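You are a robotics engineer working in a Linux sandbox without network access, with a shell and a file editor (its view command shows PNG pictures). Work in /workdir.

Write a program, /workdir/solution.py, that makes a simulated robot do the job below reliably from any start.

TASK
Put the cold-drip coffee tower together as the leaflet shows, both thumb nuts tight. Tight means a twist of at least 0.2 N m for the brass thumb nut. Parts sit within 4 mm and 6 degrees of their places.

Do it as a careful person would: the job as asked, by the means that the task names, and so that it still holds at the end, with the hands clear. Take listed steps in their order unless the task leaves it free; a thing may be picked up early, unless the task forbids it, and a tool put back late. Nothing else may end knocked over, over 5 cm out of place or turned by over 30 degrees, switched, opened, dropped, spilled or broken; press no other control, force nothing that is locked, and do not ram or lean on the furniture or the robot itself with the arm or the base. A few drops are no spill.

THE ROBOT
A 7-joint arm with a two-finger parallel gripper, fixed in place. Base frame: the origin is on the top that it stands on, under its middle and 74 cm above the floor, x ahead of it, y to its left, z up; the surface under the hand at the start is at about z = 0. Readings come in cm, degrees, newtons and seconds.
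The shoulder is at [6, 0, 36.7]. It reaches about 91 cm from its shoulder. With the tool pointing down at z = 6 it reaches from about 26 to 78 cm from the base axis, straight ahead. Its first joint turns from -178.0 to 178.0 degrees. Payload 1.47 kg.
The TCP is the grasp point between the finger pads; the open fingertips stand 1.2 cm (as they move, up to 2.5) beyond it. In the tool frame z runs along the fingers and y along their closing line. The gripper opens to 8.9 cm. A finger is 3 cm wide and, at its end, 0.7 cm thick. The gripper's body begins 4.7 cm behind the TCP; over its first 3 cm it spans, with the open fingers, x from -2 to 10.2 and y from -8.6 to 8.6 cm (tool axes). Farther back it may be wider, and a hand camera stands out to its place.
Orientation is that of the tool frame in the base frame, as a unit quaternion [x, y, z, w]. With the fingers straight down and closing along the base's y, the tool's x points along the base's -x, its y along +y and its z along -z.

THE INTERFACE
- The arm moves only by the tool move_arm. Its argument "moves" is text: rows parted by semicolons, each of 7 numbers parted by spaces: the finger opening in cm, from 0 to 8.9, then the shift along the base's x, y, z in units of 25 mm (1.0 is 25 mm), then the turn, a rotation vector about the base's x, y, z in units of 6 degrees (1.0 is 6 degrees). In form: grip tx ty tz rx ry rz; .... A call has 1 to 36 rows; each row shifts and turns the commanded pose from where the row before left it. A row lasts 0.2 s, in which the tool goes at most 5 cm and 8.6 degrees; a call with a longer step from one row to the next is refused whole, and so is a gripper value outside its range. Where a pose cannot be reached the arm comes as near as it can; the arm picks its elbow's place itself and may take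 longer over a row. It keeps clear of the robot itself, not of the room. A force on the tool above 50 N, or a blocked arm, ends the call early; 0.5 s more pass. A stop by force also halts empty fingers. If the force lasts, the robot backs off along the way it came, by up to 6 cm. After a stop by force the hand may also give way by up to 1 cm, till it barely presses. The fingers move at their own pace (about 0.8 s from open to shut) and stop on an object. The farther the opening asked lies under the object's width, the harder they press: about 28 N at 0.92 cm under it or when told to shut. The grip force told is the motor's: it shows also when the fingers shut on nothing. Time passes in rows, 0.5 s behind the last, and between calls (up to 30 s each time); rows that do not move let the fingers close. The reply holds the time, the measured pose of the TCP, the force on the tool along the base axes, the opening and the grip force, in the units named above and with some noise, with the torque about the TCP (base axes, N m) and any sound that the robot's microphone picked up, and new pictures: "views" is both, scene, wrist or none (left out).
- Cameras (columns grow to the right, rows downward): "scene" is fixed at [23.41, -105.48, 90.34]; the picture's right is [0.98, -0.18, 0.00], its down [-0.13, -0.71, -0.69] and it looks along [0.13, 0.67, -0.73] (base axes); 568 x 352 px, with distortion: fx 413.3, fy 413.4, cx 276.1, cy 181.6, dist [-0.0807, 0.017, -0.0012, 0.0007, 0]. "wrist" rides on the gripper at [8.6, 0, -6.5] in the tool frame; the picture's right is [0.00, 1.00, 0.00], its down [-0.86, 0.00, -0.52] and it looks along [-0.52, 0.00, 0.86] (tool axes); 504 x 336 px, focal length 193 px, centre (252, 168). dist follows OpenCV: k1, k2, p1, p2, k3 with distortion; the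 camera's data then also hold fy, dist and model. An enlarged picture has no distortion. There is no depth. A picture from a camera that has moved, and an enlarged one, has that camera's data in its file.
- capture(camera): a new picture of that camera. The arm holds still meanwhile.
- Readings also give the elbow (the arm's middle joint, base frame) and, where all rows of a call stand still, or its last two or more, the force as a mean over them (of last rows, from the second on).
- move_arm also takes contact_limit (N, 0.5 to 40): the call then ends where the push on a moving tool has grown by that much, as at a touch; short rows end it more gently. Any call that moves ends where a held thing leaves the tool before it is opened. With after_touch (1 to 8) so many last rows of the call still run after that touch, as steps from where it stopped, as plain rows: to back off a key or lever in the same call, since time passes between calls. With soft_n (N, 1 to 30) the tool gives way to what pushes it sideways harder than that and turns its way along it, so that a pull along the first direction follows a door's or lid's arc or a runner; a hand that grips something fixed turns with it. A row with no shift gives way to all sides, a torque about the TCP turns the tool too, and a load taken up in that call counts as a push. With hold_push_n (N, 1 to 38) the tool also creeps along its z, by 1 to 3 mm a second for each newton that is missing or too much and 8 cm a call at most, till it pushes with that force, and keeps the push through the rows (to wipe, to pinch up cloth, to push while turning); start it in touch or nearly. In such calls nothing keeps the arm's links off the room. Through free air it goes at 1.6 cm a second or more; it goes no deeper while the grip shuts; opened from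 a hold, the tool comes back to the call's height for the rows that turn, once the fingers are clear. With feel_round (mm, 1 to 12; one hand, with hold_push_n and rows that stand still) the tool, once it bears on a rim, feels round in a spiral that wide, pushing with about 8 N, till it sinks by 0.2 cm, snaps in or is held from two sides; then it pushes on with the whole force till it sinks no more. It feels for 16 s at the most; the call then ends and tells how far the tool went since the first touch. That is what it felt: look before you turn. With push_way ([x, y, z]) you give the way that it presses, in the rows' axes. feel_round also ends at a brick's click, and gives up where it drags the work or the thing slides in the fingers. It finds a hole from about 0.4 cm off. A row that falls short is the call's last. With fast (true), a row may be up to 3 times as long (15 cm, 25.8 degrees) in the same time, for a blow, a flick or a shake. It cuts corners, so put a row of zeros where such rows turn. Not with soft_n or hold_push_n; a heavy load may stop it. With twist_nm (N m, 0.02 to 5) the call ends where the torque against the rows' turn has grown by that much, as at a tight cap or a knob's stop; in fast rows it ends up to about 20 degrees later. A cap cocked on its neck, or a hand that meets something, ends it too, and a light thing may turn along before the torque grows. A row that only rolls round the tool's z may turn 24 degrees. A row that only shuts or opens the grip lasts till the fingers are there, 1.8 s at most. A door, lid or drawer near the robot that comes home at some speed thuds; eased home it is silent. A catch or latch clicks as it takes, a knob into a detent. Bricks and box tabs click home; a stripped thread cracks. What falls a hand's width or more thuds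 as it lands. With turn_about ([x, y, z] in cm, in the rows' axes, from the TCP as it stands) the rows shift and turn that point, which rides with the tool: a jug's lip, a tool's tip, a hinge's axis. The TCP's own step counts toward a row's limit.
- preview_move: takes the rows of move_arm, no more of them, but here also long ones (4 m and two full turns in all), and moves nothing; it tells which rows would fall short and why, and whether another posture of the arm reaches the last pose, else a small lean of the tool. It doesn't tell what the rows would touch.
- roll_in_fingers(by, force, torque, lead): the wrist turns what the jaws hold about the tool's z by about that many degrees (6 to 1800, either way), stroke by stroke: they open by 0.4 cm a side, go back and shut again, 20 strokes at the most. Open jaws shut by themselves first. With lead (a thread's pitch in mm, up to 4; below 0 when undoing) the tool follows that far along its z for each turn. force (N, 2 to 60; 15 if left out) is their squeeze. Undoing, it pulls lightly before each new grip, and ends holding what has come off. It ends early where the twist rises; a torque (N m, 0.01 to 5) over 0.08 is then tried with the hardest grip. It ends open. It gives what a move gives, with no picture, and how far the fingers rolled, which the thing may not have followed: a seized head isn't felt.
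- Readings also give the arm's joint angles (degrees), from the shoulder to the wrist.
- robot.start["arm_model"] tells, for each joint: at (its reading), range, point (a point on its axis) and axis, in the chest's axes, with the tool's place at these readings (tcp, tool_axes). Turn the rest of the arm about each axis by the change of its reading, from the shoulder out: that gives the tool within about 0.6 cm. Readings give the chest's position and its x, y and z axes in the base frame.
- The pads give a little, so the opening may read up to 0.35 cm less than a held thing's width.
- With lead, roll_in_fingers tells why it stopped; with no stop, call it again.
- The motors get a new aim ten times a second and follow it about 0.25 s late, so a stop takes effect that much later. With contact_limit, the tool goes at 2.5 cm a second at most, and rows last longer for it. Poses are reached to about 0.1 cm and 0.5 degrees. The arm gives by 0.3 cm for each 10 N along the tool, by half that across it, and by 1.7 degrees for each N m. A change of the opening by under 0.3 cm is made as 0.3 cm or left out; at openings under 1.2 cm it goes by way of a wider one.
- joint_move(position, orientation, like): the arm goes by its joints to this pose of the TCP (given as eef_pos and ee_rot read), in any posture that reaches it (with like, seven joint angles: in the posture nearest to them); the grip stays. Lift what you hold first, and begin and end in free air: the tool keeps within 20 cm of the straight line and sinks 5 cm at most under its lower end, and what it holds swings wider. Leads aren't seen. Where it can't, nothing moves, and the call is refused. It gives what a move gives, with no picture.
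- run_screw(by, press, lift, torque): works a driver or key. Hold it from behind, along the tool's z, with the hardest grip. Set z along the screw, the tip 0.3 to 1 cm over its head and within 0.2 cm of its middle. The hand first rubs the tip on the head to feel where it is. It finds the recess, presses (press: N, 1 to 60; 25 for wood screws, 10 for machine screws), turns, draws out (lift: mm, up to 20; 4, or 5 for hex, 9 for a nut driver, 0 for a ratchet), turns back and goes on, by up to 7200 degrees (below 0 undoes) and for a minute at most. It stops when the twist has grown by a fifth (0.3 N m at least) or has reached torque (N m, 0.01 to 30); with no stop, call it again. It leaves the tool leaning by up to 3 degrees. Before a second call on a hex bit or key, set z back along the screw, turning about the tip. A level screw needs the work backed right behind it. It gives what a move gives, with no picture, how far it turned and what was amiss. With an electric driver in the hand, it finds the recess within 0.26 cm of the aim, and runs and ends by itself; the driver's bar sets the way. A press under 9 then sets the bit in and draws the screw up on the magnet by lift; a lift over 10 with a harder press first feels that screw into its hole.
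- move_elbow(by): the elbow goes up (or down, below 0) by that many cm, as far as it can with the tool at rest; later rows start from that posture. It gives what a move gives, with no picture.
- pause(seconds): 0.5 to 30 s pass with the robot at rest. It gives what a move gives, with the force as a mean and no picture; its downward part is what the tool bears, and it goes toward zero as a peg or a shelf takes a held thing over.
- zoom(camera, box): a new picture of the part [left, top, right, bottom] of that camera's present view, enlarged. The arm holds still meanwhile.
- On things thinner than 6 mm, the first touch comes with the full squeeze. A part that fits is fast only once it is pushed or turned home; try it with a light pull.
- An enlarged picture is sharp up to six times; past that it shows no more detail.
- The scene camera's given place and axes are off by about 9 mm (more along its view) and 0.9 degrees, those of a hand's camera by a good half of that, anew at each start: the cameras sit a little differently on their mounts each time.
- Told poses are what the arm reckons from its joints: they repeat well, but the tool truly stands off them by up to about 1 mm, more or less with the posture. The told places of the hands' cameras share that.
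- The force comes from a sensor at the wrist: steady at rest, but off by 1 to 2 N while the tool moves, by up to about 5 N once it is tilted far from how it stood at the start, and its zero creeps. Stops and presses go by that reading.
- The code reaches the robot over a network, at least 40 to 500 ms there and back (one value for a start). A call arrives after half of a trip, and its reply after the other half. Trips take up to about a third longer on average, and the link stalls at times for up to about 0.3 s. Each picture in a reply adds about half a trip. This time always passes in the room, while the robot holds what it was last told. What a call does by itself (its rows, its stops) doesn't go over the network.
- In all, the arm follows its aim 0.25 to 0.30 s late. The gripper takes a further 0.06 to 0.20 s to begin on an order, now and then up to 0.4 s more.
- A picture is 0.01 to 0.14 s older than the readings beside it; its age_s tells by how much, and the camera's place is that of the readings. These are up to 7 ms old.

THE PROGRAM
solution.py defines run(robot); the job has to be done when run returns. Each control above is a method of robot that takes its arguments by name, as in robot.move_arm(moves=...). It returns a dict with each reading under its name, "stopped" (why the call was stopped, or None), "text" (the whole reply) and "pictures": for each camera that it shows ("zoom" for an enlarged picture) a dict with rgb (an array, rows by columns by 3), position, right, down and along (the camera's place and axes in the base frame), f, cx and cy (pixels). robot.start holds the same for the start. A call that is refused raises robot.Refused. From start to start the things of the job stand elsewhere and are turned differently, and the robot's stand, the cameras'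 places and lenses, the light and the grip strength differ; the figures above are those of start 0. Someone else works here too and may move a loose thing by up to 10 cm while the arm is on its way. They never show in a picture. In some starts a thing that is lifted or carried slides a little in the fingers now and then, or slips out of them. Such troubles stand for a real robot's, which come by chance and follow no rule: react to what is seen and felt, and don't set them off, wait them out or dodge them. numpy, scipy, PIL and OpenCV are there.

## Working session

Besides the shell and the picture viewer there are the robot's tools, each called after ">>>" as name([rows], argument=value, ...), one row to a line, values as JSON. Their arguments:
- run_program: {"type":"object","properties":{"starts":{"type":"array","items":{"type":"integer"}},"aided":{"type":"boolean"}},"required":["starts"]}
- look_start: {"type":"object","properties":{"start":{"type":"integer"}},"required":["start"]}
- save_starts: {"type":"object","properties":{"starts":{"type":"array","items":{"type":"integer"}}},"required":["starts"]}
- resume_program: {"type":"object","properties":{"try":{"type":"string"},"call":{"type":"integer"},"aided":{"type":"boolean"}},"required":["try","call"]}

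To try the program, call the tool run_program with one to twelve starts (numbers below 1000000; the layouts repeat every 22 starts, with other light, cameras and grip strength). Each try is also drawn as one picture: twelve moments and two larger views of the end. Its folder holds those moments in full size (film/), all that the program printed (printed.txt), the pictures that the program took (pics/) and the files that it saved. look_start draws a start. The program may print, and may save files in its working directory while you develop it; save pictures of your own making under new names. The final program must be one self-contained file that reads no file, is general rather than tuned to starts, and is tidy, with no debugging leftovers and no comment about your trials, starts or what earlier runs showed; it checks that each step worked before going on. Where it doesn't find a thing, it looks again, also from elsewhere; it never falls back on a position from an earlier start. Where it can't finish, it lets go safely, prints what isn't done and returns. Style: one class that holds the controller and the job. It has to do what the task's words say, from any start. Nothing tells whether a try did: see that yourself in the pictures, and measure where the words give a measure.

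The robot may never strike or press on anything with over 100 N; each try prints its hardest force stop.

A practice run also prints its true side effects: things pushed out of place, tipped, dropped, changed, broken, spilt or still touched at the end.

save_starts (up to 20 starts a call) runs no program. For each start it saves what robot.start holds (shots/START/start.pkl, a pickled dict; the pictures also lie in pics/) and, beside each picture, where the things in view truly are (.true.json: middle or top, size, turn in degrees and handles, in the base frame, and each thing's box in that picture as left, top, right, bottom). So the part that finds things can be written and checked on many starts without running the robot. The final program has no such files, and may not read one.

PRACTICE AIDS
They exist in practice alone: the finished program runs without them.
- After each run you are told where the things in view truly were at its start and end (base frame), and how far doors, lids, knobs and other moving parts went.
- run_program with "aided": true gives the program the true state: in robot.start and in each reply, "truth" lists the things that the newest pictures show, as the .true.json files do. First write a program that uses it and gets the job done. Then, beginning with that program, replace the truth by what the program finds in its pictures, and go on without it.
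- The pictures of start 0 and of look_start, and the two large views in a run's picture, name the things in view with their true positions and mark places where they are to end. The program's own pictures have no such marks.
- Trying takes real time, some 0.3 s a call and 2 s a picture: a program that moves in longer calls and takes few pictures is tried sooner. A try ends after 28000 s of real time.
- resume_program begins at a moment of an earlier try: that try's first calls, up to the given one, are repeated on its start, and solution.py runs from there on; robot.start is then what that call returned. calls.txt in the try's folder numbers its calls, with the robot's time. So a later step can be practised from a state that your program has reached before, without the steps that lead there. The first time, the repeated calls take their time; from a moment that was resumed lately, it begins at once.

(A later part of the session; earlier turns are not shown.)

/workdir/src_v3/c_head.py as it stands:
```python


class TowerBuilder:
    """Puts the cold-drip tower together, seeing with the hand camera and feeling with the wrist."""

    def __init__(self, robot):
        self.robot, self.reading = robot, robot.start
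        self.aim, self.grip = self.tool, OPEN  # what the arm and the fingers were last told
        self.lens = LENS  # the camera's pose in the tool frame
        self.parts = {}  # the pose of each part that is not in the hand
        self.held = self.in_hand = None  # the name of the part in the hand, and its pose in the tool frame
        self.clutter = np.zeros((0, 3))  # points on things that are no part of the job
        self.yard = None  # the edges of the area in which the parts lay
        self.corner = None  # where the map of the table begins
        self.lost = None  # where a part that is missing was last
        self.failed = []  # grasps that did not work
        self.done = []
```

```bash
cd /workdir; cat src/c_head.py src/c_look.py src/c_find.py
```

```text
class TowerBuilder:
    """The robot's controller and the job."""

    def __init__(self, robot):
        self.robot, self.reading = robot, robot.start
        self.aim, self.grip = self.tool, OPEN  # what the arm and the fingers were last told
        self.lens = LENS  # the camera's pose in the tool frame
        self.parts = {}  # the pose of each part that is not in the hand
        self.held = self.in_hand = None  # the name of the part in the hand, and its pose in the tool frame
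        self.seated = None  # that pose as it was when the part was gripped, or after it last slid
        self.width = 0  # of the part in the hand, between the pads
        self.clutter = np.zeros((0, 3))  # points on things that are no part of the job
        self.yard = np.zeros((1, 3))  # the edges of the area in which the parts lay
        self.corner = None  # where the map of the table begins
        self.lost = None  # where a part that is missing was last
        self.fallen = set()  # the parts that may have fallen over
        self.missed = []  # places at which a part was looked for in vain
        self.failed = []  # grasps that did not work
        self.lookouts = []  # the stations from which the table was surveyed
        self.done = []
        self.mishaps = (Trouble, robot.Refused)

    # ---- looking

    def look(self):
        return self.as_view(self.robot.capture(camera="wrist")["pictures"]["wrist"])

    def close_up(self, points, margin=0.8):
        """An enlarged picture of what lies round the points."""
        wide = self.foresee(self.tool)
        pixels = self.project(wide, points).clip(0, WIDE_SIZE)
        span = np.ptp(pixels, axis=0) + 2 * margin * self.pixels_per_cm(wide, np.mean(points, axis=0))
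        size = np.clip(np.ceil((span / [3, 2]).max()), 28, 168) * np.array([3, 2])
        corner = np.clip((pixels.min(axis=0) + pixels.max(axis=0) - size) / 2, 0, WIDE_SIZE - size)
        box = [int(value) for value in (*corner, *(corner + size))]
        return self.as_view(self.robot.zoom(camera="wrist", box=box)["pictures"]["zoom"])

    def view_of(self, name, place, margin=0.8):
        return self.close_up(carry(place, skin(shape_of(name).solids, 1.5)), margin)

    def with_room(self, tool):
        """Poses at and over the given one at which the hand stands well clear, the lowest first."""
        tools = raised(tool, np.arange(0, 27, 2))
        gap = np.minimum(*self.clearance(tools, self.reading["gripper_width"], self.obstacles(), self.load))
        return tools[(gap > 2) & (posture(tools).spare > 0.5)]

    def visit(self, tool):
        """Go to a pose to look from, or as little above it as leaves room. False if the arm can't."""
        arrived = any(self.reach(free) for free in self.with_room(tool)[:4:3])
        self.rest()
        return arrived

    def stations_for(self, point, tool):
        """Poses beside the tool's, or else upright ones, that give the camera a free view of a point; best first."""
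        radius, bearing, height = to_polar(pose(point))[:3]
        rated = []
        for over in [tool, *from_polar([(radius, bearing, height + 9, 0, 0, spin) for spin in (0, 90, -90)])]:
            ahead, aside = over[:3, :2].T * [1, 1, 0]
            for shift, cost in zip([-6 * ahead, *np.outer([10, -10, 15, -15], aside)], (0, 4, 4, 12, 12)):
                for station in self.with_room(pose(shift) @ over)[:1]:
                    view = self.foresee(station)
                    if self.shown(view, point + 0.3 * EZ + circle(6)).all():
                        rated.append((cost + np.linalg.norm(self.eye(view) - point) + 12 * (over is not tool), station))
        return [station for _, station in sorted(rated, key=lambda pair: pair[0])[:4]]

    def look_from(self, stations):
        """A wide picture from each station (in polar terms) that the arm can get to."""
        return [self.look() for station in stations if self.visit(from_polar(station))]

    def look_round(self, place, spread, height=34):
        """Wide pictures of a place from four sides."""
        radius, bearing = to_polar(place)[:2]
        radii = np.clip(radius - 2 + spread * np.array([-1, 0, 1, 0]), 34, 74)
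        bearings = bearing + np.degrees(spread / max(radius, 30)) * np.array([0, 1, 0, -1])
        stations = np.array([(out, way, height, 0, -min(out - 26, 35), 0) for out, way in zip(radii, bearings)])
        return self.look_from(stations[self.near_yard(stations)])

    def near_yard(self, stations):
        """Which stations lie so near the parts that no wall is to be feared there."""
        return self.outside(from_polar(stations)[:, :3, 3]) < 15

    def survey(self):
        """Find the stand, the loose parts and what else is in the way, keeping near ground that is seen to be open."""
        scene = self.robot.start["pictures"]["scene"]
        gaze = scene["position"] - scene["along"] * scene["position"][2] / scene["along"][2]
        ahead, open_ground = to_polar(pose(gaze)) * np.eye(6)[1], [gaze, SHOULDER + EY, SHOULDER - EY]
        self.corner = gaze[:2] - CELL * MAP_SIZE / 2
        self.leave_start()
        views, stations, waiting = [], AHEAD + ahead, np.zeros((0, 6))
        for pattern in (ASIDE, AGAIN):
            waiting = np.r_[waiting, pattern + ahead, np.multiply(pattern, [1, -1, 1, 1, 1, -1]) + ahead]
            while True:
                if len(stations):
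                    self.lookouts += list(stations)
                    views += self.look_from(stations)
                    self.find_upright(views)
                found = [at[:3, 3] for at in self.parts.values()]
                self.yard = ConvexHull(np.array(open_ground + found)[:, :2]).equations
                near = self.near_yard(waiting)
                stations, waiting = waiting[near], waiting[~near]
                if not len(stations):
                    break
            if "valve" not in self.parts and (valve := self.find("valve", views, {})) is not None:
                self.parts["valve"] = valve
            if set(STEPS) < set(self.parts):
                break
        if "stand" not in self.parts:
            raise Trouble("the stand was not found")
        self.yard = ConvexHull(self.obstacles()[:, :2]).equations
        self.clutter = self.find_clutter(views)

    def find_upright(self, views):
        """Find afresh all parts but the valve. The first time that the stand is seen, closer views of it are added."""
        if "stand" not in self.parts:
            if (stand := self.find_stand(views)) is None:
                return
            self.parts["stand"], self.corner = stand, stand[:2, 3] - CELL * MAP_SIZE / 2
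            views += self.calibrate(views)
        self.parts, maps = {"stand": self.parts["stand"]}, {}
        for name in sorted({*STEPS, "holder"} - {"valve"}):
            if (place := self.find(name, views, maps)) is not None:
                self.parts[name] = place

    def leave_start(self):
        """Rise over whatever may stand about, and unwind the wrist."""
        radius, bearing, height, _, _, spin = to_polar(self.tool)
        spin = (spin + self.joints[6] + 180) % 360 - 180 - self.joints[6]
        for share in (1, 0.5, 0):
            self.slide(from_polar([radius, bearing, max(height, 40), 0, 0, share * spin]))

    def calibrate(self, earlier):
        """Look at the stand from three sides, and fit its place and the camera's seat to all views."""
        radius, bearing = to_polar(self.parts["stand"])[:2]
        wide, close = [], []
        for spin in (0, -120, 120):
            wide += self.look_from([(radius, bearing, 31, 0, 0, spin)])
            close.append(self.view_of("stand", self.parts["stand"]))
        self.parts["stand"], _ = self.refine("stand", self.parts["stand"], earlier + wide + close, LEVEL, True,
                                             (0.3, 0.15, 0.08, 0.04, 0.03))
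        return wide

    def inspect(self, name, around=None):
        """Measure a part that rests on something from close by, and give the view. None if it is not where it was."""
        place = self.parts[name]
        self.rest()
        points = carry(place, skin(shape_of(name).solids, 1.5))
        view = self.close_up(points if around is None else points[np.linalg.norm(points - around, axis=1) < 12], 1.8)
        fitted, share = self.refine(name, place, [view], self.freedom(name, place), hold=2)
        if share < 0.75:
            turns = (0, -3, 3, -6, 6) if len(self.freedom(name, place)) > 2 else [0]
            near = self.search(name, nudge(place, np.outer(turns, LEVEL[2])), level_grid(1.2, 0.1), [view], 0.15)
            near, better = self.refine(name, near, [view], self.freedom(name, near), hold=2)
            if better > share + 0.1:
                fitted, share = near, better
        if share < 0.55:
            return None
        self.parts[name] = grounded(name, fitted)
        return view

    def examine(self, name, spots):
        """Go from spot to spot and look closely from three sides for a fallen part. Its place, or None."""
        extent = kind_of(name).width / 2 * EZ + shape_of(name).height / 2 * circle(8)
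        for spot in spots:
            over, views = from_polar([*to_polar(pose(spot))[:2], spot[2] + 8, 0, 0, 0]), []
            for station in self.stations_for(spot, over):
                if len(views) < 3 and self.visit(station):
                    views.append(self.close_up(spot + extent, 2.5))
            place, rating = self.best_rest(name, spot, views) if views else (None, 0)
            if rating > 0.55:
                return place
            self.missed.append(pose(spot))
        return None

    def relocate(self, name, near):
        """Find a part that has gone from a place, looking from more and more sides."""
        self.parts.pop(name, None)
        self.lost, views = near, []
        any_way = name in self.fallen and len(kind_of(name).tilts) > 1
        for spread in (7, 16, None):
            views += self.look_round(near, spread) if spread else self.look_from(self.lookouts)
            if views:
                place = self.examine(name, self.patches(name, views, near)) if any_way else self.find(name, views, {})
                if place is not None:
                    self.parts[name] = place
                    return
        self.fallen ^= {name}  # it may well lie otherwise than was thought
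        raise Trouble(f"the {name} was not found")

    def find_tower(self):
        """Find the tower anew by its topmost shelf or its stand, and take the rest to have moved along."""
        tower = {name: self.parts[name] for name in ["stand", *self.done]}
        top = [name for name in tower if kind_of(name).period][-1]
        views = self.look_round(tower[top], 10, 46)
        self.parts = {name: at for name, at in self.parts.items() if name not in tower}
        turned = nudge(tower[top], np.outer(np.arange(-40, 41, 4), LEVEL[2]))
        place = self.search(top, turned, level_grid(12, 0.5), views, 0.5)
        place, share = self.refine(top, place, views, LEVEL, slack=(0.4, 0.2, 0.1))
        moved = place @ inverse(tower[top]) if share > 0.5 else np.eye(4)
        self.parts.update({name: moved @ at for name, at in tower.items()})

    def review(self, name):
        """Measure in all directions a part that should be in the tower. False if it is not to be seen there."""
        seat, entry = self.parts[name], kind_of(name).entry
        freedom, slack = np.eye(6)[:6 if kind_of(name).period else 5], (0.2, 0.12, 0.06, 0.03)
        for station in [None, *self.stations_for(carry(seat, [shape_of(name).height * EZ])[0], self.tool)[:3]]:
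            if station is None or self.visit(station):
                self.rest()
                view = self.view_of(name, seat)
                place, share = self.refine(name, seat, [view], freedom, slack=slack, hold=0.5)
                if share < 0.55:
                    view = self.view_of(name, raised(seat, entry / 2), 1 + entry / 2)
                    place = self.search(name, [seat], np.outer(np.arange(0, entry + 0.3, 0.1), EZ), [view], 0.2)
                    place, share = self.refine(name, place, [view], freedom, slack=(0.4, *slack), hold=0.2)
                if share > 0.55:
                    self.parts[name] = place
                    if self.in_seat(name, kind_of(name).thread):
                        return True
        return self.parts[name] is not seat

    def measure_held(self, standing=False):
        """Measure how the part sits in the hand, and give its place; standing: it has not been lifted yet."""
        self.rest()
        view = self.view_of(self.held, self.tool @ self.in_hand, 1.5)
        place, (x, y, z), anew = view.tool @ self.seated, view.tool[:3, :3].T, standing
        if standing:
            fitted, share = self.refine(self.held, place, [view], self.freedom(self.held, place), hold=1)
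            if share < 0.55 and self.held == "valve":  # the pads may have swung it round
                knob = pose(carry(place, [KNOB * EZ])[0])
                swung = self.search("valve", knob @ turn(EZ, np.arange(-45, 46, 3)) @ inverse(knob) @ place,
                                    level_grid(0.6, 0.1), [view], 0.15)
                fitted, share = self.refine("valve", swung, [view], self.freedom("valve", swung), hold=1)
        else:
            pads = view.tool @ pose(1.5 * EZ)
            rocking = np.r_[np.radians(np.cross(y, (place - pads)[:3, 3])), y]
            freedom = np.array([[*x, 0, 0, 0], [*y, 0, 0, 0], [*z, 0, 0, 0], rocking])
            fitted, share = self.refine(self.held, place, [view], freedom, hold=1)
            slid = self.search(self.held, [place], grid((place[:3, 2], 1.0, 0.1)), [view], 0.1)
            slid, better = self.refine(self.held, slid, [view], freedom, hold=1)
            if better > share + 0.04:
                fitted, share, anew = slid, better, True
            if share < 0.65:
                view = self.view_of(self.held, raised(place, -1.3), 2.5)
                rocked = pads @ turn(EY, np.arange(-36, 37, 3)) @ inverse(pads) @ place
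                slides = grid((x, 2, 0.15), (z, 2.4, 0.15)) - 1.3 * (EZ - y[2] * y)
                slid = self.search(self.held, rocked, slides, [view], 0.15)
                slid, better = self.refine(self.held, slid, [view], freedom, hold=1)
                if better > share + 0.15:
                    fitted, share, anew = slid, better, True
        if share > 0.45:
            self.in_hand = inverse(view.tool) @ fitted
            self.seated = self.in_hand if anew else self.seated
        return view.tool @ self.in_hand

    # ---- finding things on the table

    def flatten(self, view, image, z):
        """A view's image laid on the level plane at height z, in the map's cells, and which cells it covers."""
        covered = np.ones(image.shape[:2], np.float32)
        for x, z0, z1, hx, hy in finger_solids(view.opening):
            corners = list(itertools.product((x - hx - 0.2, x + hx + 0.2), (-hy - 0.3, hy + 0.3), (z0, z1 + 0.3)))
            if z1 > -3:
                pixels = self.project(view, carry(view.tool @ ACROSS, corners))
                cv2.fillConvexPoly(covered, cv2.convexHull(pixels.astype(np.int32)), 0)
        camera = np.array([[view.f, 0, view.centre[0] - 0.5], [0, view.f, view.centre[1] - 0.5], [0, 0, 1]])
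        cells = np.array([[CELL, 0, self.corner[0]], [0, CELL, self.corner[1]], [0, 0, z], [0, 0, 1]])
        warp = dict(M=camera @ inverse(view.tool @ self.lens)[:3] @ cells, dsize=(MAP_SIZE, MAP_SIZE),
                    flags=cv2.INTER_LINEAR | cv2.WARP_INVERSE_MAP)
        eye, (rows, columns) = self.eye(view), np.ogrid[:MAP_SIZE, :MAP_SIZE]
        near = np.hypot(self.corner[0] + CELL * columns - eye[0], self.corner[1] + CELL * rows - eye[1])
        return (cv2.warpPerspective(image, borderMode=cv2.BORDER_REPLICATE, **warp),
                (cv2.warpPerspective(covered, **warp) > 0.99) & (near < 1.3 * (eye[2] - z)))

    def edge_map(self, views, z, maps):
        """The edges that the views agree on at height z; maps keeps those worked out before."""
        if z not in maps:
            flat = [self.flatten(view, view.image, z) for view in views]
            maps[z] = (sum(edge_field(image, 0.8, 2.5) * covered[..., None] for image, covered in flat)
                       / sum((covered for _, covered in flat), 0.7)[..., None]).astype(np.float32)
        return maps[z]

    def spots(self, name, yaws, views, maps):
        """Where on the table the level edges of an upright part match best."""
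        points, ways = outline(shape_of(name), np.eye(4), 1000 * EZ, 0.2)
        keep = (np.abs(ways[:, 2]) < 0.8) & (points[:, 2] < 10)
        points, ways, levels = points[keep], ways[keep], np.round(points[keep, 2] / 0.7) * 0.7
        half = int(np.linalg.norm(points[:, :2], axis=1).max() / CELL) + 2
        scores = np.zeros((len(yaws), MAP_SIZE, MAP_SIZE), np.float32)
        for score, yaw in zip(scores, yaws):
            cells = np.round(carry(turn(EZ, yaw), points)[:, 1::-1] / CELL).astype(int) + half
            doubled = 2 * (np.arctan2(ways[:, 1], ways[:, 0]) + np.radians(yaw + 90))
            for z in np.unique(levels):
                for channel, weights in enumerate((np.cos(doubled), np.sin(doubled))):
                    kernel = np.zeros((2 * half + 1, 2 * half + 1), np.float32)
                    np.add.at(kernel, tuple(cells[levels == z].T), weights[levels == z] / len(points))
                    score += cv2.filter2D(self.edge_map(views, z, maps)[..., channel], -1, kernel)
        return [pose([*(self.corner + CELL * peak[::-1]), 0]) @ turn(EZ, yaws[scores[:, peak[0], peak[1]].argmax()])
                for peak in highest(scores.max(axis=0), 8)]

    def tint(self, name, place, views):
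        """A part's colour against the grey table round it: lightness, red over green, blue over green (logs)."""
        model = shape_of(name)
        points = carry(place, skin(model.solids, 0.7) * [0.7, 0.7, 1])
        reach = np.linalg.norm((points - points.mean(axis=0))[:, :2], axis=1).max() / 0.7
        around = np.concatenate([(reach + out) * circle(24) for out in (1, 2.5, 4)]) + points.mean(axis=0) * [1, 1, 0]
        tints = []
        for view in views:
            inner, outer = points[self.shown(view, points, name, place)], around[self.shown(view, around)]
            if len(inner) > len(points) / 8 and len(outer) > 12:
                own, table = (np.log(sample(view.image, self.project(view, p)) + 5) @ TINT_AXES for p in (inner, outer))
                greyest = np.argsort(np.linalg.norm(table[:, 1:] - [-0.1, 0.03], axis=1))[:len(table) // 2]
                tints.append(np.median(own, axis=0) - np.median(table[greyest], axis=0))
        return np.median(tints, axis=0) if tints else np.full(3, 9.0)

    def valve_spots(self, views):
        """Places for the valve, lying or leaning, with its knob at a brass patch that no other part explains."""
        cells = self.corner + CELL * np.moveaxis(np.indices((MAP_SIZE, MAP_SIZE))[::-1], 0, -1)
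        tints = [np.log(view.image + 5) @ TINT_AXES for view in views]
        brass = [np.clip(-t[..., 2] - 2 * np.abs(t[..., 1] - 0.12), 0, 0.3).astype(np.float32) for t in tints]
        for height in (1.1, 2.6, 4.1, 5.6):
            flat = [self.flatten(view, image, height) for view, image in zip(views, brass)]
            agreed = sum(image * covered for image, covered in flat) / sum((covered for _, covered in flat), 0.7)
            agreed = cv2.GaussianBlur(agreed, (0, 0), 1.5) - cv2.GaussianBlur(agreed, (0, 0), 5)
            for name, at in self.parts.items():
                if name in ("stand", "cup", "nut 1", "nut 2"):
                    x, _, _, *halves = max(shape_of(name).solids, key=lambda solid: solid[3])
                    local = carry(inverse(at), np.dstack([cells, 0 * agreed]))
                    agreed[depth_in((x, -99, 99, *halves), local) < 0.7] = 0
            for peak in highest(agreed, 5 if height < 2 else 2):
                knob = pose([*cells[tuple(peak)], height])
                tilt = turn(EY, np.degrees(np.arccos((height - 0.15) / KNOB))) @ pose(-KNOB * EZ)
                nearest = sorted(views, key=lambda view: np.linalg.norm(self.eye(view) - knob[:3, 3]))[:5]
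                places = knob @ turn(EZ, np.arange(0, 360, 7.5)) @ tilt
                yield self.search("valve", places, level_grid(0.6, 0.3), nearest, 0.3)

    def patches(self, name, views, near):
        """The likeliest spots for a fallen part, to judge by its colour: on the table, the stand's foot or a shelf."""
        part, known, rated = kind_of(name), np.concatenate([self.obstacles(), OWN_BODY]), []
        hue, size = unit(part.tint * [0.3, 1, 0.8]), part.width / CELL / 3.5
        tints = [(np.log(view.image + 5) @ TINT_AXES * [0.3, 1, 0.8]).astype(np.float32) for view in views]
        boards = [(at, [solid for solid in shape_of(other).solids if solid[4]][-1])
                  for other, at in self.parts.items() if kind_of(other).period == 180]
        for at, board in [(np.eye(4), (0, -3, 0, 200, 200)), *boards]:
            level = at[2, 3] + board[2]
            flat = [self.flatten(view, tint, level + part.width / 2) for view, tint in zip(views, tints)]
            total = sum(np.dstack([tint, np.ones_like(covered)]) * covered[..., None] for tint, covered in flat)
            inner, outer = (cv2.GaussianBlur(total, (0, 0), blur) for blur in (size, 2.5 * size))
            contrast = inner[..., :3] / (inner[..., 3:] + 0.01) - outer[..., :3] / (outer[..., 3:] + 0.01)
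            likeness = (contrast @ hue - np.linalg.norm(np.cross(contrast, hue), axis=2)) * (total[..., 3] > 0)
            taller = cKDTree(known[known[:, 2] > level + 0.6, :2])
            for peak in highest(likeness, 60):
                spot = np.r_[self.corner + CELL * peak[::-1], level]
                if depth_in(board, carry(inverse(at), [spot - 0.5 * EZ]))[0] < 0 and taller.query(spot[:2])[0] > 0.7:
                    misses = sum(np.linalg.norm(miss[:3, 3] - spot) < 3 for miss in self.missed)
                    far = np.linalg.norm(spot[:2] - near[:2, 3]) / 20
                    rated.append((likeness[tuple(peak)] / (1 + far ** 2) / 3 ** misses, spot))
        return [spot for _, spot in sorted(rated, key=lambda pair: -pair[0])[:3]]

    def rating(self, name, place, share, views):
        """How sure it is that a part is at a place, from the share of its edges that were found and from its colour."""
        tint = kind_of(name).tint
        odd = np.linalg.norm((self.tint(name, place, views) - tint) * [0.2 if name in self.fallen else 0.45, 1, 0.8])
        return share - 2 * lack(0.12 + 0.25 * np.linalg.norm(tint[1:]), odd)

    def find(self, name, views, maps):
        """Where the views show a loose part in its usual posture, or None."""
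        best, found = 0.49, None
        yaws = np.arange(0, max(kind_of(name).period, 1), 6)
        for place in self.valve_spots(views) if name == "valve" else self.spots(name, yaws, views, maps):
            place, share = self.refine(name, place, views, self.freedom(name, place), slack=(0.3, 0.12))
            taken = any(depth_in(solid, carry(inverse(at) @ place, [[0, 0, 0.6]]))[0] < 0.5
                        for other, at in self.parts.items() if name not in ("valve", "holder") and other != name
                        for solid in shape_of(other).solids)
            if share > best and not taken:
                score = (self.rating(name, place, share, views)
                         - (lack(5, self.outside(place[:3, 3])) / 100 if name == "valve" else 0)
                         - 0.15 * any(np.linalg.norm((miss - place)[:3, 3]) < 2.5 for miss in self.missed))
                if score > best:
                    best, found = score, grounded(name, place)
        return found

    def best_rest(self, name, spot, views):
        """Of all the ways in which a part can rest near a spot, the one that fits the views best, and its rating."""
        half, rated = shape_of(name).height / 2, []
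        reach = np.clip(half, 1.2, 3)
        for tilt in kind_of(name).tilts:
            rest = pose(-half * np.sin(np.radians(tilt)) * EX) @ resting(name, tilt)
            places = pose(spot) @ turn(EZ, np.arange(0, 360 if tilt % 180 else 1, 10)) @ rest
            for some in np.array_split(places, 9 if tilt % 180 else 1):
                place = self.search(name, some, level_grid(reach, reach / 10), views, reach / 10)
                freedom = self.freedom(name, place)
                place, share = self.refine(name, place, views, freedom, slack=(0.25, 0.12, 0.06, 0.04))
                rated.append((place, self.rating(name, place, share, views)))
        return max(rated, key=lambda pair: pair[1])

    def freedom(self, name, place):
        """The twists along which a part that rests on something is fitted."""
        if name == "valve":
            return np.r_[np.eye(6)[:2], np.c_[np.zeros((2, 3)), place[:3, :2].T]]
        return LEVEL if kind_of(name).period or rest_of(name, place) % 180 else LEVEL[:2]

    def find_stand(self, views):
        """Find the stand by its ring and its posts, and fit the camera's seat on the hand to it."""
        lens = self.lens
        for spot in self.spots("stand", [0], views, {}):
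            nearest = sorted(views, key=lambda view: np.linalg.norm(self.eye(view) - spot[:3, 3]))[:4]
            place = self.search("stand", spot @ turn(EZ, np.arange(0, 180, 5)), level_grid(1.2, 0.4), nearest, 0.4)
            place, share = self.refine("stand", place, views, LEVEL, True, (0.6, 0.6, 0.3, 0.15, 0.08))
            if share > 0.65 and np.linalg.norm((self.lens - LENS)[:3, 3]) < 3:
                return place
            self.lens = lens
        return None

    def find_clutter(self, views):
        """Points on whatever else stands about: the heights at which the views agree on its pattern."""
        heights, agreement = np.arange(0, 30, 0.7), []
        greys = [view.image.mean(axis=2) for view in views]
        for z in heights:
            total = squares = count = 0
            for view, grey in zip(views, greys):
                image, covered = self.flatten(view, grey, z)
                pattern = cv2.GaussianBlur(image, (0, 0), 0.7) - cv2.GaussianBlur(image, (0, 0), 2)
                pattern *= covered / np.sqrt(cv2.GaussianBlur(pattern ** 2, (0, 0), 2) + 2.5 ** 2)
                total, squares, count = total + pattern, squares + pattern ** 2, count + covered
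            agreement.append(cv2.GaussianBlur((total ** 2 - squares) / (count * (count - 1) + 4), (0, 0), 2))
        height = heights[np.argmax(agreement, axis=0)]
        smooth = ndimage.maximum_filter(height, 3) - ndimage.minimum_filter(height, 3) < 3
        patches, _ = ndimage.label((np.max(agreement, axis=0) > 0.27) & smooth)
        keep = (patches > 0) & (np.bincount(patches.ravel())[patches] > 60) & (height > 2)
        rows, columns = 3 * np.argwhere(keep[::3, ::3]).T
        points = np.c_[self.corner + CELL * np.c_[columns, rows], height[rows, columns]]
        known = cKDTree(np.concatenate([self.obstacles(), OWN_BODY])[:, :2])
        points = points[known.query(points[:, :2])[0] > 3.5]
        sheet = self.find_leaflet(points[points[:, 2] > 5])
        return np.r_[points, sheet[known.query(sheet[:, :2])[0] > 3.5]]

    def find_leaflet(self, points):
        """Points all over the leaflet, which shows only in patches: the slanted sheet that holds most given points."""
        seen, back = points[:0], EX
        neighbours = np.linalg.norm((points[:, None] - points)[..., :2], axis=2) < LEAFLET.width / 2 + 1
        for way in circle(180) if len(points) else ():
            feet = points @ (way - LEAFLET.lean * EZ)
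            near = neighbours & (np.abs(feet[:, None] - feet) < 0.8)
            if near.sum(axis=1).max() > len(seen):
                seen, back = points[near[near.sum(axis=1).argmax()]], way
        if len(seen) < 20 or np.ptp(seen[:, 2]) < 4:
            return points[:0]
        aside, up = np.cross(EZ, back), EZ + LEAFLET.lean * back
        aside *= np.sign((seen.mean(axis=0) - self.parts["stand"][:3, 3]) @ aside)  # its far end may be out of view
        middle = ((np.percentile(seen @ aside, 2) + LEAFLET.width / 2 - 1) * aside + LEAFLET.height / 2 * up
                  + np.median(seen @ (back - LEAFLET.lean * EZ)) * back)
        return middle + grid((aside, LEAFLET.width / 2 + 2, 1.2), (up, LEAFLET.height / 2, 1.2))
```

```bash
cd /workdir; cat src/job.py src/c_plan.py src/c_motion.py
```

```text
# ---- the parts, their grips and their seats

TINT_AXES = np.array([[0, 1, 0], [1, -1, 0], [0, -1, 1]]).T  # from colours to green, red less green, blue less green


def kind(tint, period=0, width=0, low=0, band=(0, 0), offsets=(0,), entry=0, drop=0, thread=0, tilts=(0,)):
    """How a part looks and is handled.

    tint: its colour against the table; period: the turn after which it looks the same, 0 if round;
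    width: between the pads; low: the pads' lowest point; band: the heights by which they hold it;
    offsets: where along it they may do so; entry: how far over its seat it first meets the tower;
    drop: how far over its seat it is let go, where the hand has no room farther down;
    thread: how far over its seat it stays till it is screwed down;
    tilts: those at which it can rest on the table, the usual one first
    """
    return Record(tint=np.array(tint), period=period, width=width, low=low, band=band, offsets=offsets,
                  entry=entry, drop=drop, thread=thread, tilts=tilts)


ALONG_SHELF = (0, -1.3, 1.3, -2.65, 2.65, -4.5, 4.5, -6.5, 6.5)
KINDS = {
    "stand": kind((-0.3, 0.2, -0.1), 180),
    "beaker": kind((0.2, -0.14, 0.06), 0, 5.8, 3.8, (3.8, 6.8), entry=0.4, tilts=(0, 90)),
    "dark shelf": kind((-0.37, 0.23, -0.13), 180, 5.6, 0.25, (0, 1.4), ALONG_SHELF, 12.8, 1.0),
    "cup": kind((-0.37, 0.35, -0.55), 0, 5.0, 4.4, (4.4, 7.4), entry=2.6, tilts=(0, 68, 90, 180)),
    "filter": kind((0.37, -0.05, 0.04), 0, 1.4, 4.75, (4.5, 6.0), entry=4.5, tilts=(0, 104)),
    "pale shelf": kind((0.47, 0.13, -0.12), 180, 5.6, 0.25, (0, 1.4), ALONG_SHELF, 2.8),
    "nut": kind((0.15, 0.17, -0.62), 0, 2.7, 0.35, (0.45, 1.6), entry=1.4, drop=0.8, thread=0.8, tilts=(0, 90, 180)),
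    "tank": kind((-0.3, -0.4, 0.38), 0, 5.8, 6.0, (6.0, 9.2), entry=2.6, tilts=(0, 59, 90, 180)),
    "lid": kind((-0.33, 0.22, -0.11), 0, 5.8, 0.8, (0.7, 1.9), entry=0.7, tilts=(0, 90, 180)),
    "valve": kind((-0.3, 0.15, -0.47), entry=7.1, drop=2.2, tilts=(82.5,)),
    "holder": kind((0.55, 0.12, -0.11), 90),
}
LEAD = 1.25  # of the studs' thread, in mm
LEAFLET = Record(width=42, height=27, lean=0.5)  # lean: how far it goes back for each cm that it rises
PLAY = 0.08  # how far off the middle of its seat a part still goes in with ease
KNOB = 7.9  # from the valve's tip to the middle of its knob
# The leaflet's order: each part, what it goes onto, and its seat there.
STEPS = {
    "beaker": ("stand", (0, 0, 2.4)),
    "dark shelf": ("stand", (0, 0, 11.4)),
    "cup": ("dark shelf", (0, 0, -1.2)),
    "filter": ("cup", (0, 0, 3.0)),
    "pale shelf": ("stand", (0, 0, 21.4)),
    "nut 1": ("stand", (POSTS[0], 0, 22.8)),
    "nut 2": ("stand", (POSTS[1], 0, 22.8)),
    "tank": ("pale shelf", (0, 0, -1.2)),
    "lid": ("tank", (0, 0, 8.5)),
    "valve": ("lid", (0, 0, -5.2)),
}
# Where the hand looks from, in polar terms, with bearings counted from the spot that the scene camera aims at.
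AHEAD = [(38, -14, 38, 0, -10, 0), (45, 0, 38, 0, -10, 0), (38, 14, 38, 0, -10, 0), (71, 12, 38, 0, -31, 0),
         (64, 4, 38, 0, -31, 0), (71, -4, 38, 0, -31, 0), (64, -12, 38, 0, -31, 0)]
ASIDE = [(64, 24, 38, 0, -31, 0), (45, 28, 38, 0, -10, 0), (38, 42, 38, 0, -10, 0), (45, 56, 38, 0, -10, 0),
         (36, 68, 38, 0, -10, 0), (31, 84, 38, 0, 0, 0), (40, 90, 38, 0, -10, 0), (31, 106, 38, 0, 0, 0)]
AGAIN = [(76, 5, 38, 0, -40, 0), (60, 9, 38, 0, 0, 90), (36, 20, 38, 0, 0, -60), (55, 35, 38, 0, 0, 60),
         (50, 60, 38, 0, 0, 60), (45, 78, 38, 0, 0, 0), (42, 110, 38, 0, 0, 0), (31, 128, 38, 0, 0, 0)]
OWN_BODY = np.concatenate([skin([(0, 7, 10, 13.6, 17.3)], 1.3) + 4.2 * EY,
                           skin([(0, 0, 7, 11, 0), (6, 10, 28, 6.3, 0), (6, 28, 44, 10, 0)], 2.5),
                           skin([(0, 10, 70, 2.5, 0)], 2.5) + MAST])


def kind_of(name):
    return KINDS[name.rstrip(" 12")]


def turns_of(name):
    """The turns about a part's own axis that leave it as it is."""
    return turn(EZ, np.arange(0, 360, kind_of(name).period or 12))


def rises_of(name):
    """Heights over its seat through which a part is lowered."""
    part = kind_of(name)
    return np.unique([part.drop, *np.arange(part.drop, part.entry, 3), part.entry + 2])


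def pinch(width, low, band, pitch):
    """The tool's pose, leaning by pitch, whose pads reach down to low and bear evenly on a band of heights at x = 0."""
    frame = turn(EY, pitch) @ DOWN
    pad = carry(frame, grid((EX, 1.6, 0.1), (EZ, 1.9, 0.1)) + (fingertip(width) - 1.9) * EZ)
    rise = low - pad[:, 2].min()
    return pose([-pad[(pad[:, 2] + rise >= band[0]) & (pad[:, 2] + rise <= band[1]), 0].mean(), 0, rise]) @ frame


def grounded(name, place):
    """A part's place, raised as far as need be for it not to reach into the table."""
    return raised(place, lack(carry(place, skin(shape_of(name).solids, 0.15))[:, 2].min(), 0))


@functools.cache
def resting(name, tilt):
    """The pose of a tilted part that just touches the table."""
    return grounded(name, turn(EY, tilt))


def rest_of(name, place):
    return min(kind_of(name).tilts, key=lambda tilt: abs(tilt - tilt_of(place)))


def hold(cost, width, low, band, along, skew=0, pitches=range(-60, 41, 10)):
    """A place for the pads on a resting part; along: how far along the table; skew: how far off square they stand."""
    return Record(cost=cost, width=width, low=low, band=band, along=along, skew=skew, pitches=pitches)


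def holds_on(name, tilt):
    """Where a part that rests at a tilt can be held."""
    part, (_, bottom, top, _, _), knob, needle = kind_of(name), shape_of(name).solids[-1], (0.9, 1.3), (0.3, 0.8)
    if name == "valve":
        return [hold(0, 2.2, 0.2, knob, 8), hold(3, 2.2, 0.55, knob, 8), hold(2, 2.2, 0.2, knob, 8.5),
                hold(4, 2.2, 0.2, knob, 9), hold(6, 0.46, 0.15, needle, 5), hold(8, 0.46, 0.15, needle, 3),
                *(hold(4 + abs(skew) / 8, 2.4, 0.2, knob, KNOB, skew) for skew in (-42, -25, 25, 42))]
    if tilt == 0:
        by_hole_and_end = [hold(8, 7.45, 0.2, part.band, 5, skew, (0, -10, -15)) for skew in (-90, 90) if "shelf" in name]
        return [hold(x ** 2 / 15, part.width, part.low, part.band, x) for x in part.offsets] + by_hole_and_end
    if tilt == 180:
        return [hold(0, part.width, max(top - bottom - 2.6, 0.2), (0, top - bottom), 0)]
    holds = []
    for _, low, high, radius, _ in shape_of(name).solids:
        for height in {max(high - 1.8, (low + high) / 2), (low + high) / 2}:
            x, _, z = carry(resting(name, tilt), [height * EZ])[0]
            holds += [hold(cost + lack(height, top - 1.8) / 2 + 3 * (high < top), 2 * radius, max(z - under, 0.2),
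                           (z - 0.2, z + 0.2), x) for cost, under in ((0, 1.3), (2, 0.7))]
    return holds


@functools.cache
def grips_for(name, tilt):
    """Ways to hold a resting part, plainest first: the cost, the width, and the tool's pose in the part's frame."""
    grips, body = [], carry(resting(name, tilt), skin(shape_of(name).solids, 0.5))
    if "shelf" in name:
        body = body[np.linalg.norm(body[:, :2], axis=1) > SHELF_HOLE]
    for spot, pitch in ((spot, pitch) for spot in holds_on(name, tilt) for pitch in spot.pitches):
        lean = abs(pitch) / 20
        facings = {180: ((pitch + 40) / 25) ** 2, 0: 3 + lean} if tilt % 180 else {0: lean + (pitch > 0)}
        for facing, awkward in facings.items():
            tool = pose(spot.along * EX) @ turn(EZ, facing + spot.skew) @ pinch(spot.width, spot.low, spot.band, pitch)
            fingers = finger_solids(spot.width + 0.9 * bool(spot.skew))
            if (min(depth_in(solid, carry(inverse(tool), body)).min() for solid in HAND_SOLIDS) > 0.3
                    and min(depth_in(solid, carry(inverse(tool @ ACROSS), body)).min() for solid in fingers) > -0.05):
                grips.append(Record(cost=spot.cost + awkward, width=spot.width, skew=spot.skew,
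                                    pose=inverse(resting(name, tilt)) @ tool))
    return sorted(grips, key=lambda grip: grip.cost)


def releases_of(name):
    """Poses over the table in which a part may be let go, the most upright and the lowest first.

    A flat part that is let go on a slant drops onto its foot.
    """
    tilts = {*kind_of(name).tilts, *((35, 55, 70) if 180 in kind_of(name).tilts and shape_of(name).height < 2 else ())}
    choices = sorted(itertools.product(tilts, (0.3, 1, 2, 3)), key=lambda choice: choice[0] / 30 + choice[1])
    return [raised(resting(name, tilt), height) for tilt, height in choices]


class Trouble(Exception):
    """A step did not go as it should."""

    # ---- choosing grasps

    def strain(self, name, tools, width, opening, rises):
        """What speaks against working at each tool pose, to be come to from straight above; inf where it can't be."""
        cloud, cost = self.obstacles(without=name), np.full(len(tools), np.inf)
        height = np.minimum(*(self.clearance(tools, gape, cloud[:0])[1] for gape in (width, opening)))
        left, gap = np.flatnonzero((height > 0) & (posture(tools).spare > 0.05)), np.full(len(tools), 9.0)
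        for rise in rises:
            gap[left] = np.minimum(gap[left], self.clearance(raised(tools[left], rise), opening, cloud)[0])
            left = left[gap[left] > -0.05]
        if len(left):
            cost[left] = (self.postures(tools[left], max(rises), cloud)[0] + self.astray(tools[left]) / 5
                          + 100 * lack(height[left], 0.12) + 1.5 * lack(gap[left], 2) ** 2 + 60 * lack(gap[left], 0.3))
        return cost

    def astray(self, tools):
        """How far the hand reaches, low down, out of the area of the parts, to where unseen things may stand."""
        bulk = carry(tools, [[0, 0, 0], [10, 0, -8], [0, 7, -6], [0, -7, -6], [0, 0, -15], [0, 0, -25]])
        return np.minimum(lack(0.3 * bulk[..., 2], self.outside(bulk)), lack(bulk[..., 2], 33)).max(axis=1)

    def outside(self, points):
        """How far points lie outside of the area in which the parts were found."""
        return (points[..., :2] @ self.yard[:, :2].T + self.yard[:, 2]).max(axis=-1)

    def choose_grasp(self, name, targets, rises, square=True):
        """The best way to take a part to one of targets: its cost, the grip, and the tool's pose for taking it."""
        best, places = Record(cost=np.inf), self.parts[name] @ turns_of(name)
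        for grip in grips_for(name, rest_of(name, self.parts[name])):
            if grip.cost >= best.cost:
                break
            if square and grip.skew:
                continue
            tools = places @ grip.pose
            taking = grip.cost + self.strain(name, tools, grip.width, grip.width + 0.9, (0, HOVER / 2, HOVER))
            for tool in self.failed:
                taking += 4 * (np.abs(tools - tool)[:, :3] * [4, 4, 4, 0.5] < 1).all(axis=(1, 2))
            if taking.min() < best.cost:
                placing = self.strain(name, targets @ grip.pose, grip.width, grip.width + 1.2, rises)
                cost = taking.min() + placing.min(initial=np.inf)
                if cost < best.cost:
                    best = Record(cost=cost, grip=grip, tool=tools[taking.argmin()])
        return best

    def rank_places(self, places, rises):
        """Those places for the held part that its grip allows, the one that suits it best first."""
        cost = self.strain(self.held, places @ inverse(self.in_hand), self.width, self.width + 1.2, rises)
        return places[np.argsort(cost)[:np.isfinite(cost).sum()]]

    def choose_seat(self):
        """Of the held part's poses in the tower, the one that suits its grip best."""
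        seats = self.rank_places(self.seats(self.held), rises_of(self.held))
        if not len(seats):
            raise Trouble(f"the {self.held} can't be put in its seat as it is held")
        return seats[0]

    def free_places(self, name, near, release):
        """Places over the table, between the parts and well within reach, where a part may be let go in a pose."""
        spots = self.parts["stand"][:3, 3] * [1, 1, 0] + level_grid(44, 2)
        radius = np.linalg.norm((spots - SHOULDER)[:, :2], axis=1)
        spots = spots[(radius > 30) & (radius < 66) & (self.outside(spots) < 0)]
        body = carry(release, skin(shape_of(name).solids, 1.5)) * [1, 1, 0]
        centre = (body.max(axis=0) + body.min(axis=0)) / 2
        places = (pose(spots)[:, None] @ turn(EZ, np.arange(0, 360, 15)) @ pose(-centre)).reshape(-1, 4, 4)
        feet = carry(places, np.unique(body.round(1), axis=0))
        cloud = np.concatenate([self.obstacles(without=name), OWN_BODY])
        room = cKDTree(cloud[:, :2]).query(feet[..., :2], distance_upper_bound=7)[0].min(axis=1).clip(0, 7)
        cost = 2 * lack(1, self.outside(feet).max(axis=1)) + np.linalg.norm((places - near)[:, :2, 3], axis=1) / 30
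        free = (room > 1.4) & (cost < 12)
        places = places[free][np.argsort((cost - room)[free])[:180:2]] @ release
        return np.concatenate([places, places @ turn(EZ, 180)]) if release[2, 2] < 1 and name != "valve" else places

    # ---- moving

    def call(self, control, **arguments):
        """Work a control of the robot, and notice if the part in the hand has gone."""
        try:
            self.reading = getattr(self.robot, control)(**arguments)
        except self.robot.Refused:
            self.aim = self.tool
            raise
        lag = twist_between(self.aim, self.tool)
        if self.reading["stopped"] or np.abs(lag / [1, 1, 1, 4, 4, 4]).max() > 0.3:
            self.aim = self.tool
        elif control in ("move_arm", "joint_move"):
            self.aim = nudge(self.aim, 0.3 * lag)
        if self.held and self.reading["gripper_width"] < max(self.width - 0.7, 0.05):
            name, self.held, self.lost = self.held, None, self.tool @ self.in_hand
            self.fallen.add(name)
            raise Trouble(f"the {name} slipped out of the fingers")
        return self.reading

    @property
    def tool(self):
        return pose(self.reading["eef_pos"], Rotation.from_quat(self.reading["ee_rot"]).as_matrix())

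    @property
    def load(self):
        return self.held and (self.held, self.in_hand)

    @property
    def joints(self):
        return np.array(self.reading["joint angles"])

    def rows(self, tools):
        twists = [twist_between(a, b) / [2.5, 2.5, 2.5, 6, 6, 6] for a, b in zip([self.aim, *tools], tools)]
        return "; ".join(" ".join(f"{value:.4f}" for value in (self.grip, *twist)) for twist in twists)

    def follow(self, tools, **options):
        """Lead the tool through poses. False if something stopped it."""
        for batch in np.array_split(tools, -(-len(tools) // 36)):
            moves, self.aim = self.rows(batch), batch[-1]
            if self.call("move_arm", moves=moves, **options)["stopped"]:
                return False
        return True

    def can_follow(self, tools):
        """Whether the arm reaches these poses one after the other without a link touching anything."""
        joints = np.array(list(itertools.accumulate(tools, track, initial=self.joints)))
        return (arm_gap(joints, self.obstacles()).min() > 0.1
                and "would fall short" not in self.robot.preview_move(moves=self.rows(tools)))

    def line(self, goal, step):
        twist = twist_between(self.aim, goal)
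        count = int(max(np.linalg.norm(twist[:3]) / step, np.linalg.norm(twist[3:]) / 5)) + 1
        return nudge(self.aim, np.outer(np.arange(1, count + 1) / count, twist))

    def slide(self, goal, step=2.0, **options):
        return self.follow(self.line(goal, step), **options)

    def shift(self, by, step=2.0, **options):
        return self.slide(pose(by) @ self.aim, step, **options)

        self.grip = float(np.clip(opening, 0, OPEN))
        self.follow([self.aim])

    def rest(self):
        self.call("pause", seconds=0.5)

    def obstacles(self, without=None):
        return np.concatenate([carry(at, skin(shape_of(name).solids, 0.7)) for name, at in self.parts.items()
                               if name != without] + [self.clutter])

    def clearance(self, tools, opening, cloud, load=None):
        """At each tool pose: how near the hand and its load (name, pose in the hand) come to things and the table."""
        bodies = [(HAND_SOLIDS, np.eye(4)), (finger_solids(opening), ACROSS)]
        if load:
            bodies.append((shape_of(load[0]).solids, load[1]))
        local = carry(inverse(tools).astype(np.float32), np.concatenate([cloud, OWN_BODY]).astype(np.float32))
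        which, index = np.nonzero((np.abs(local[..., 0]) < 19) & (np.abs(local[..., 1]) < 13)
                                  & (np.abs(local[..., 2] + 8) < 23))
        gap, height = np.full(len(tools), 9.0), np.full(len(tools), 9.0)
        for solids, frame in bodies:
            inner, up = carry(inverse(frame), local[which, index]), (tools @ frame)[:, 2]
            np.minimum.at(gap, which, np.minimum.reduce([depth_in(solid, inner) for solid in solids]))
            for x, z0, z1, hx, hy in solids:
                flank = np.abs(up[:, :2]) @ [hx, hy] if hy else hx * np.hypot(up[:, 0], up[:, 1])
                height = np.minimum(height, up[:, 3] + x * up[:, 0] + np.minimum(z0 * up[:, 2], z1 * up[:, 2]) - flank)
        return gap, height

    def postures(self, tools, rise, cloud):
        """For each tool pose, come to from straight above: what the best posture costs, and its joints up there."""
        arm = posture(tools[:, None], WRIST_ROLLS)
        joints, gap, play = arm.joints, 9, 90
        for height in np.linspace(0, rise, int(np.ceil(rise / 2.5)) + 1):
            joints = track(joints, raised(tools[:, None], height))
            gap, play = np.minimum(gap, arm_gap(joints, cloud)), np.minimum(play, joint_play(joints))
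        play = np.minimum(play, 2 * (FOLD_LIMITS - joints[..., [3, 5]]).min(axis=-1))
        spare = np.minimum(arm.spare, posture(raised(tools[:, None], rise), WRIST_ROLLS).spare)
        cost = ((arm.swivel / 25) ** 2 + (WRIST_ROLLS / 100) ** 2 + (arm.joints[..., 6] / 180) ** 2
                + lack(spare, 1.5) + 50 * lack(spare, 0.3) + 0.7 * lack(gap, 3) ** 2 + 15 * lack(gap, 0.8)
                + lack(play, 10) / 2 + lack(arm.joints[..., 5], 5) / 12 + 15 * lack(0.1, tools[:, None, 2, 2] + 0.3))
        cost[(spare < 0.05) | (gap < 0.2) | (play < 1) | (arm.swivel > 45)] = np.inf
        return cost.min(axis=1), unflipped(joints[np.arange(len(tools)), cost.argmin(axis=1)])

    def routes(self, start, goal):
        """Stations in polar terms for ways between two poses: plain ones first, then ones with chance detours."""
        plain = []
        for z, (near, far), out in itertools.product(max(start[2], goal[2]) + np.arange(0, 45, 4),
                                                     ((0, 99), (30, 66), (38, 54)), (0, 5)):
            if z < max(54, start[2] + 1, goal[2] + 1) and (not out or start[0] < 30):
                plain.append([start + [out, 0, 0.5, 0, 0, 0]] * (out > 0)
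                             + [np.r_[np.clip(end[0], near, far), end[1], z, end[3:]] for end in (start, goal)])
        yield plain
        chance = np.random.default_rng(0)
        for _ in range(4):
            detours = chance.normal(size=(40, 2, 6)) * [5, 8, 4, 8, 8, 15] + [0, 0, 6, 0, 0, 0]
            leans = np.where([0, 0, 0, 1, 1, 0], chance.choice([0, 0.5, 1], size=(40, 1, 1)), 1)
            routes = [np.array([start + a, *plain[chance.integers(len(plain))][-2:], goal + b]) for a, b in detours]
            yield [*(routes * leans), *(routes * leans)[:20, 1:3]]

    def ways_to(self, goal):
        """Stations of the joints that lead to a posture well clear of everything, the shortest way first."""
        cloud, opening = self.obstacles(), self.reading["gripper_width"]
        for routes in self.routes(to_polar(self.tool), to_polar(arm_frames(goal)[-1])):
            cost, joints = self.postures(from_polar(np.concatenate(routes)), 0, cloud)
            ways, rated = [[self.joints, goal]], []
            for own in np.split(np.arange(len(cost)), np.cumsum([len(route) for route in routes])[:-1]):
                if np.isfinite(cost[own]).all():
                    ways.append(without_repeats([self.joints, *joints[own], goal]))
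            for way in sorted(ways, key=lambda way: len(sweep(way, 3))):
                joints = sweep(way, 3)
                if len(rated) > 1 and len(joints) > min(cost for cost, _ in rated):
                    break
                tools = arm_frames(joints)[-1]
                gap = np.min([*self.clearance(tools, opening, cloud, self.load), arm_gap(joints, cloud)], axis=0)
                if gap[1:].min() > min(0.8, gap[0], gap[-1]) - 0.1 and joint_play(joints[1:]).min() > 0:
                    ease = np.minimum(np.arange(len(gap)), np.arange(len(gap))[::-1])
                    wanted = np.minimum(3.5, min(gap[0], gap[-1]) + ease)
                    astray = self.astray(tools) * np.clip(ease / 4, 0, 1)
                    rated.append((len(joints) + 3 * (lack(gap, wanted) ** 2).sum() + astray.sum() / 3, way))
            yield from (way for _, way in sorted(rated, key=lambda pair: pair[0]))

    def go(self, way):
        """Take the joints through stations, in legs so short that the robot has no cause to choose another way.

        A leg that the robot refuses is tried in rows, and ends the way: the result is then False.
        """
        for joints in sweep(way, 70)[1:]:
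            leg, self.aim = sweep([self.joints, joints], 1.4), arm_frames(joints)[-1]
            try:
                stopped = self.call("joint_move", position=self.aim[:3, 3].tolist(), like=joints.tolist(),
                                    orientation=Rotation.from_matrix(self.aim[:3, :3]).as_quat().tolist())["stopped"]
                refused = False
            except self.robot.Refused:
                tools, refused = arm_frames(leg[1:37])[-1], True
                stopped = self.can_follow(tools) and not self.follow(tools)
            if stopped and "left the tool" not in str(self.reading["stopped"]):
                self.shift(2 * EZ)
                raise Trouble("the arm was stopped on its way")
            if stopped or refused:
                return False
        return True

    def climb(self):
        """Lift the tool in rows, up or away from the robot, if there is room for that."""
        outward = unit((self.aim[:3, 3] - SHOULDER) * [1, 1, 0])
        for by in (7 * EZ, 5 * (EZ + outward), 6 * outward):
            tools = self.line(pose(by) @ self.aim, 1.5)
            gap = self.clearance(tools, self.reading["gripper_width"], self.obstacles(), self.load)[0]
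            if tools[-1, 2, 3] < 55 and gap.min() > min(gap[0], 0.8) - 0.1 and self.can_follow(tools):
                return self.follow(tools)
        return False

    def reach(self, tool, rise=0):
        """Go through free air to a height over a pose, ready to come down to it. False if there is no way."""
        (cost, joints), stuck = self.postures(tool[None], rise, self.obstacles()), 0
        for _ in range(8 * bool(np.isfinite(cost[0]))):
            before, way = self.joints, next(itertools.islice(self.ways_to(joints[0]), stuck, None), None)
            if way is None or stuck > 1:
                if self.aim[2, 3] > 40 and not stuck or not self.climb():
                    break
            elif self.go(way) or (np.allclose(self.aim, raised(tool, rise), atol=0.1)
                                  and self.can_follow(self.line(tool, 2))):
                return True
            stuck = stuck + 1 if np.allclose(self.joints, before, atol=3) else 0
        return False

    def travel(self, tool, rise):
        if not self.reach(tool, rise):
            raise Trouble("there is no free way for the arm")
```

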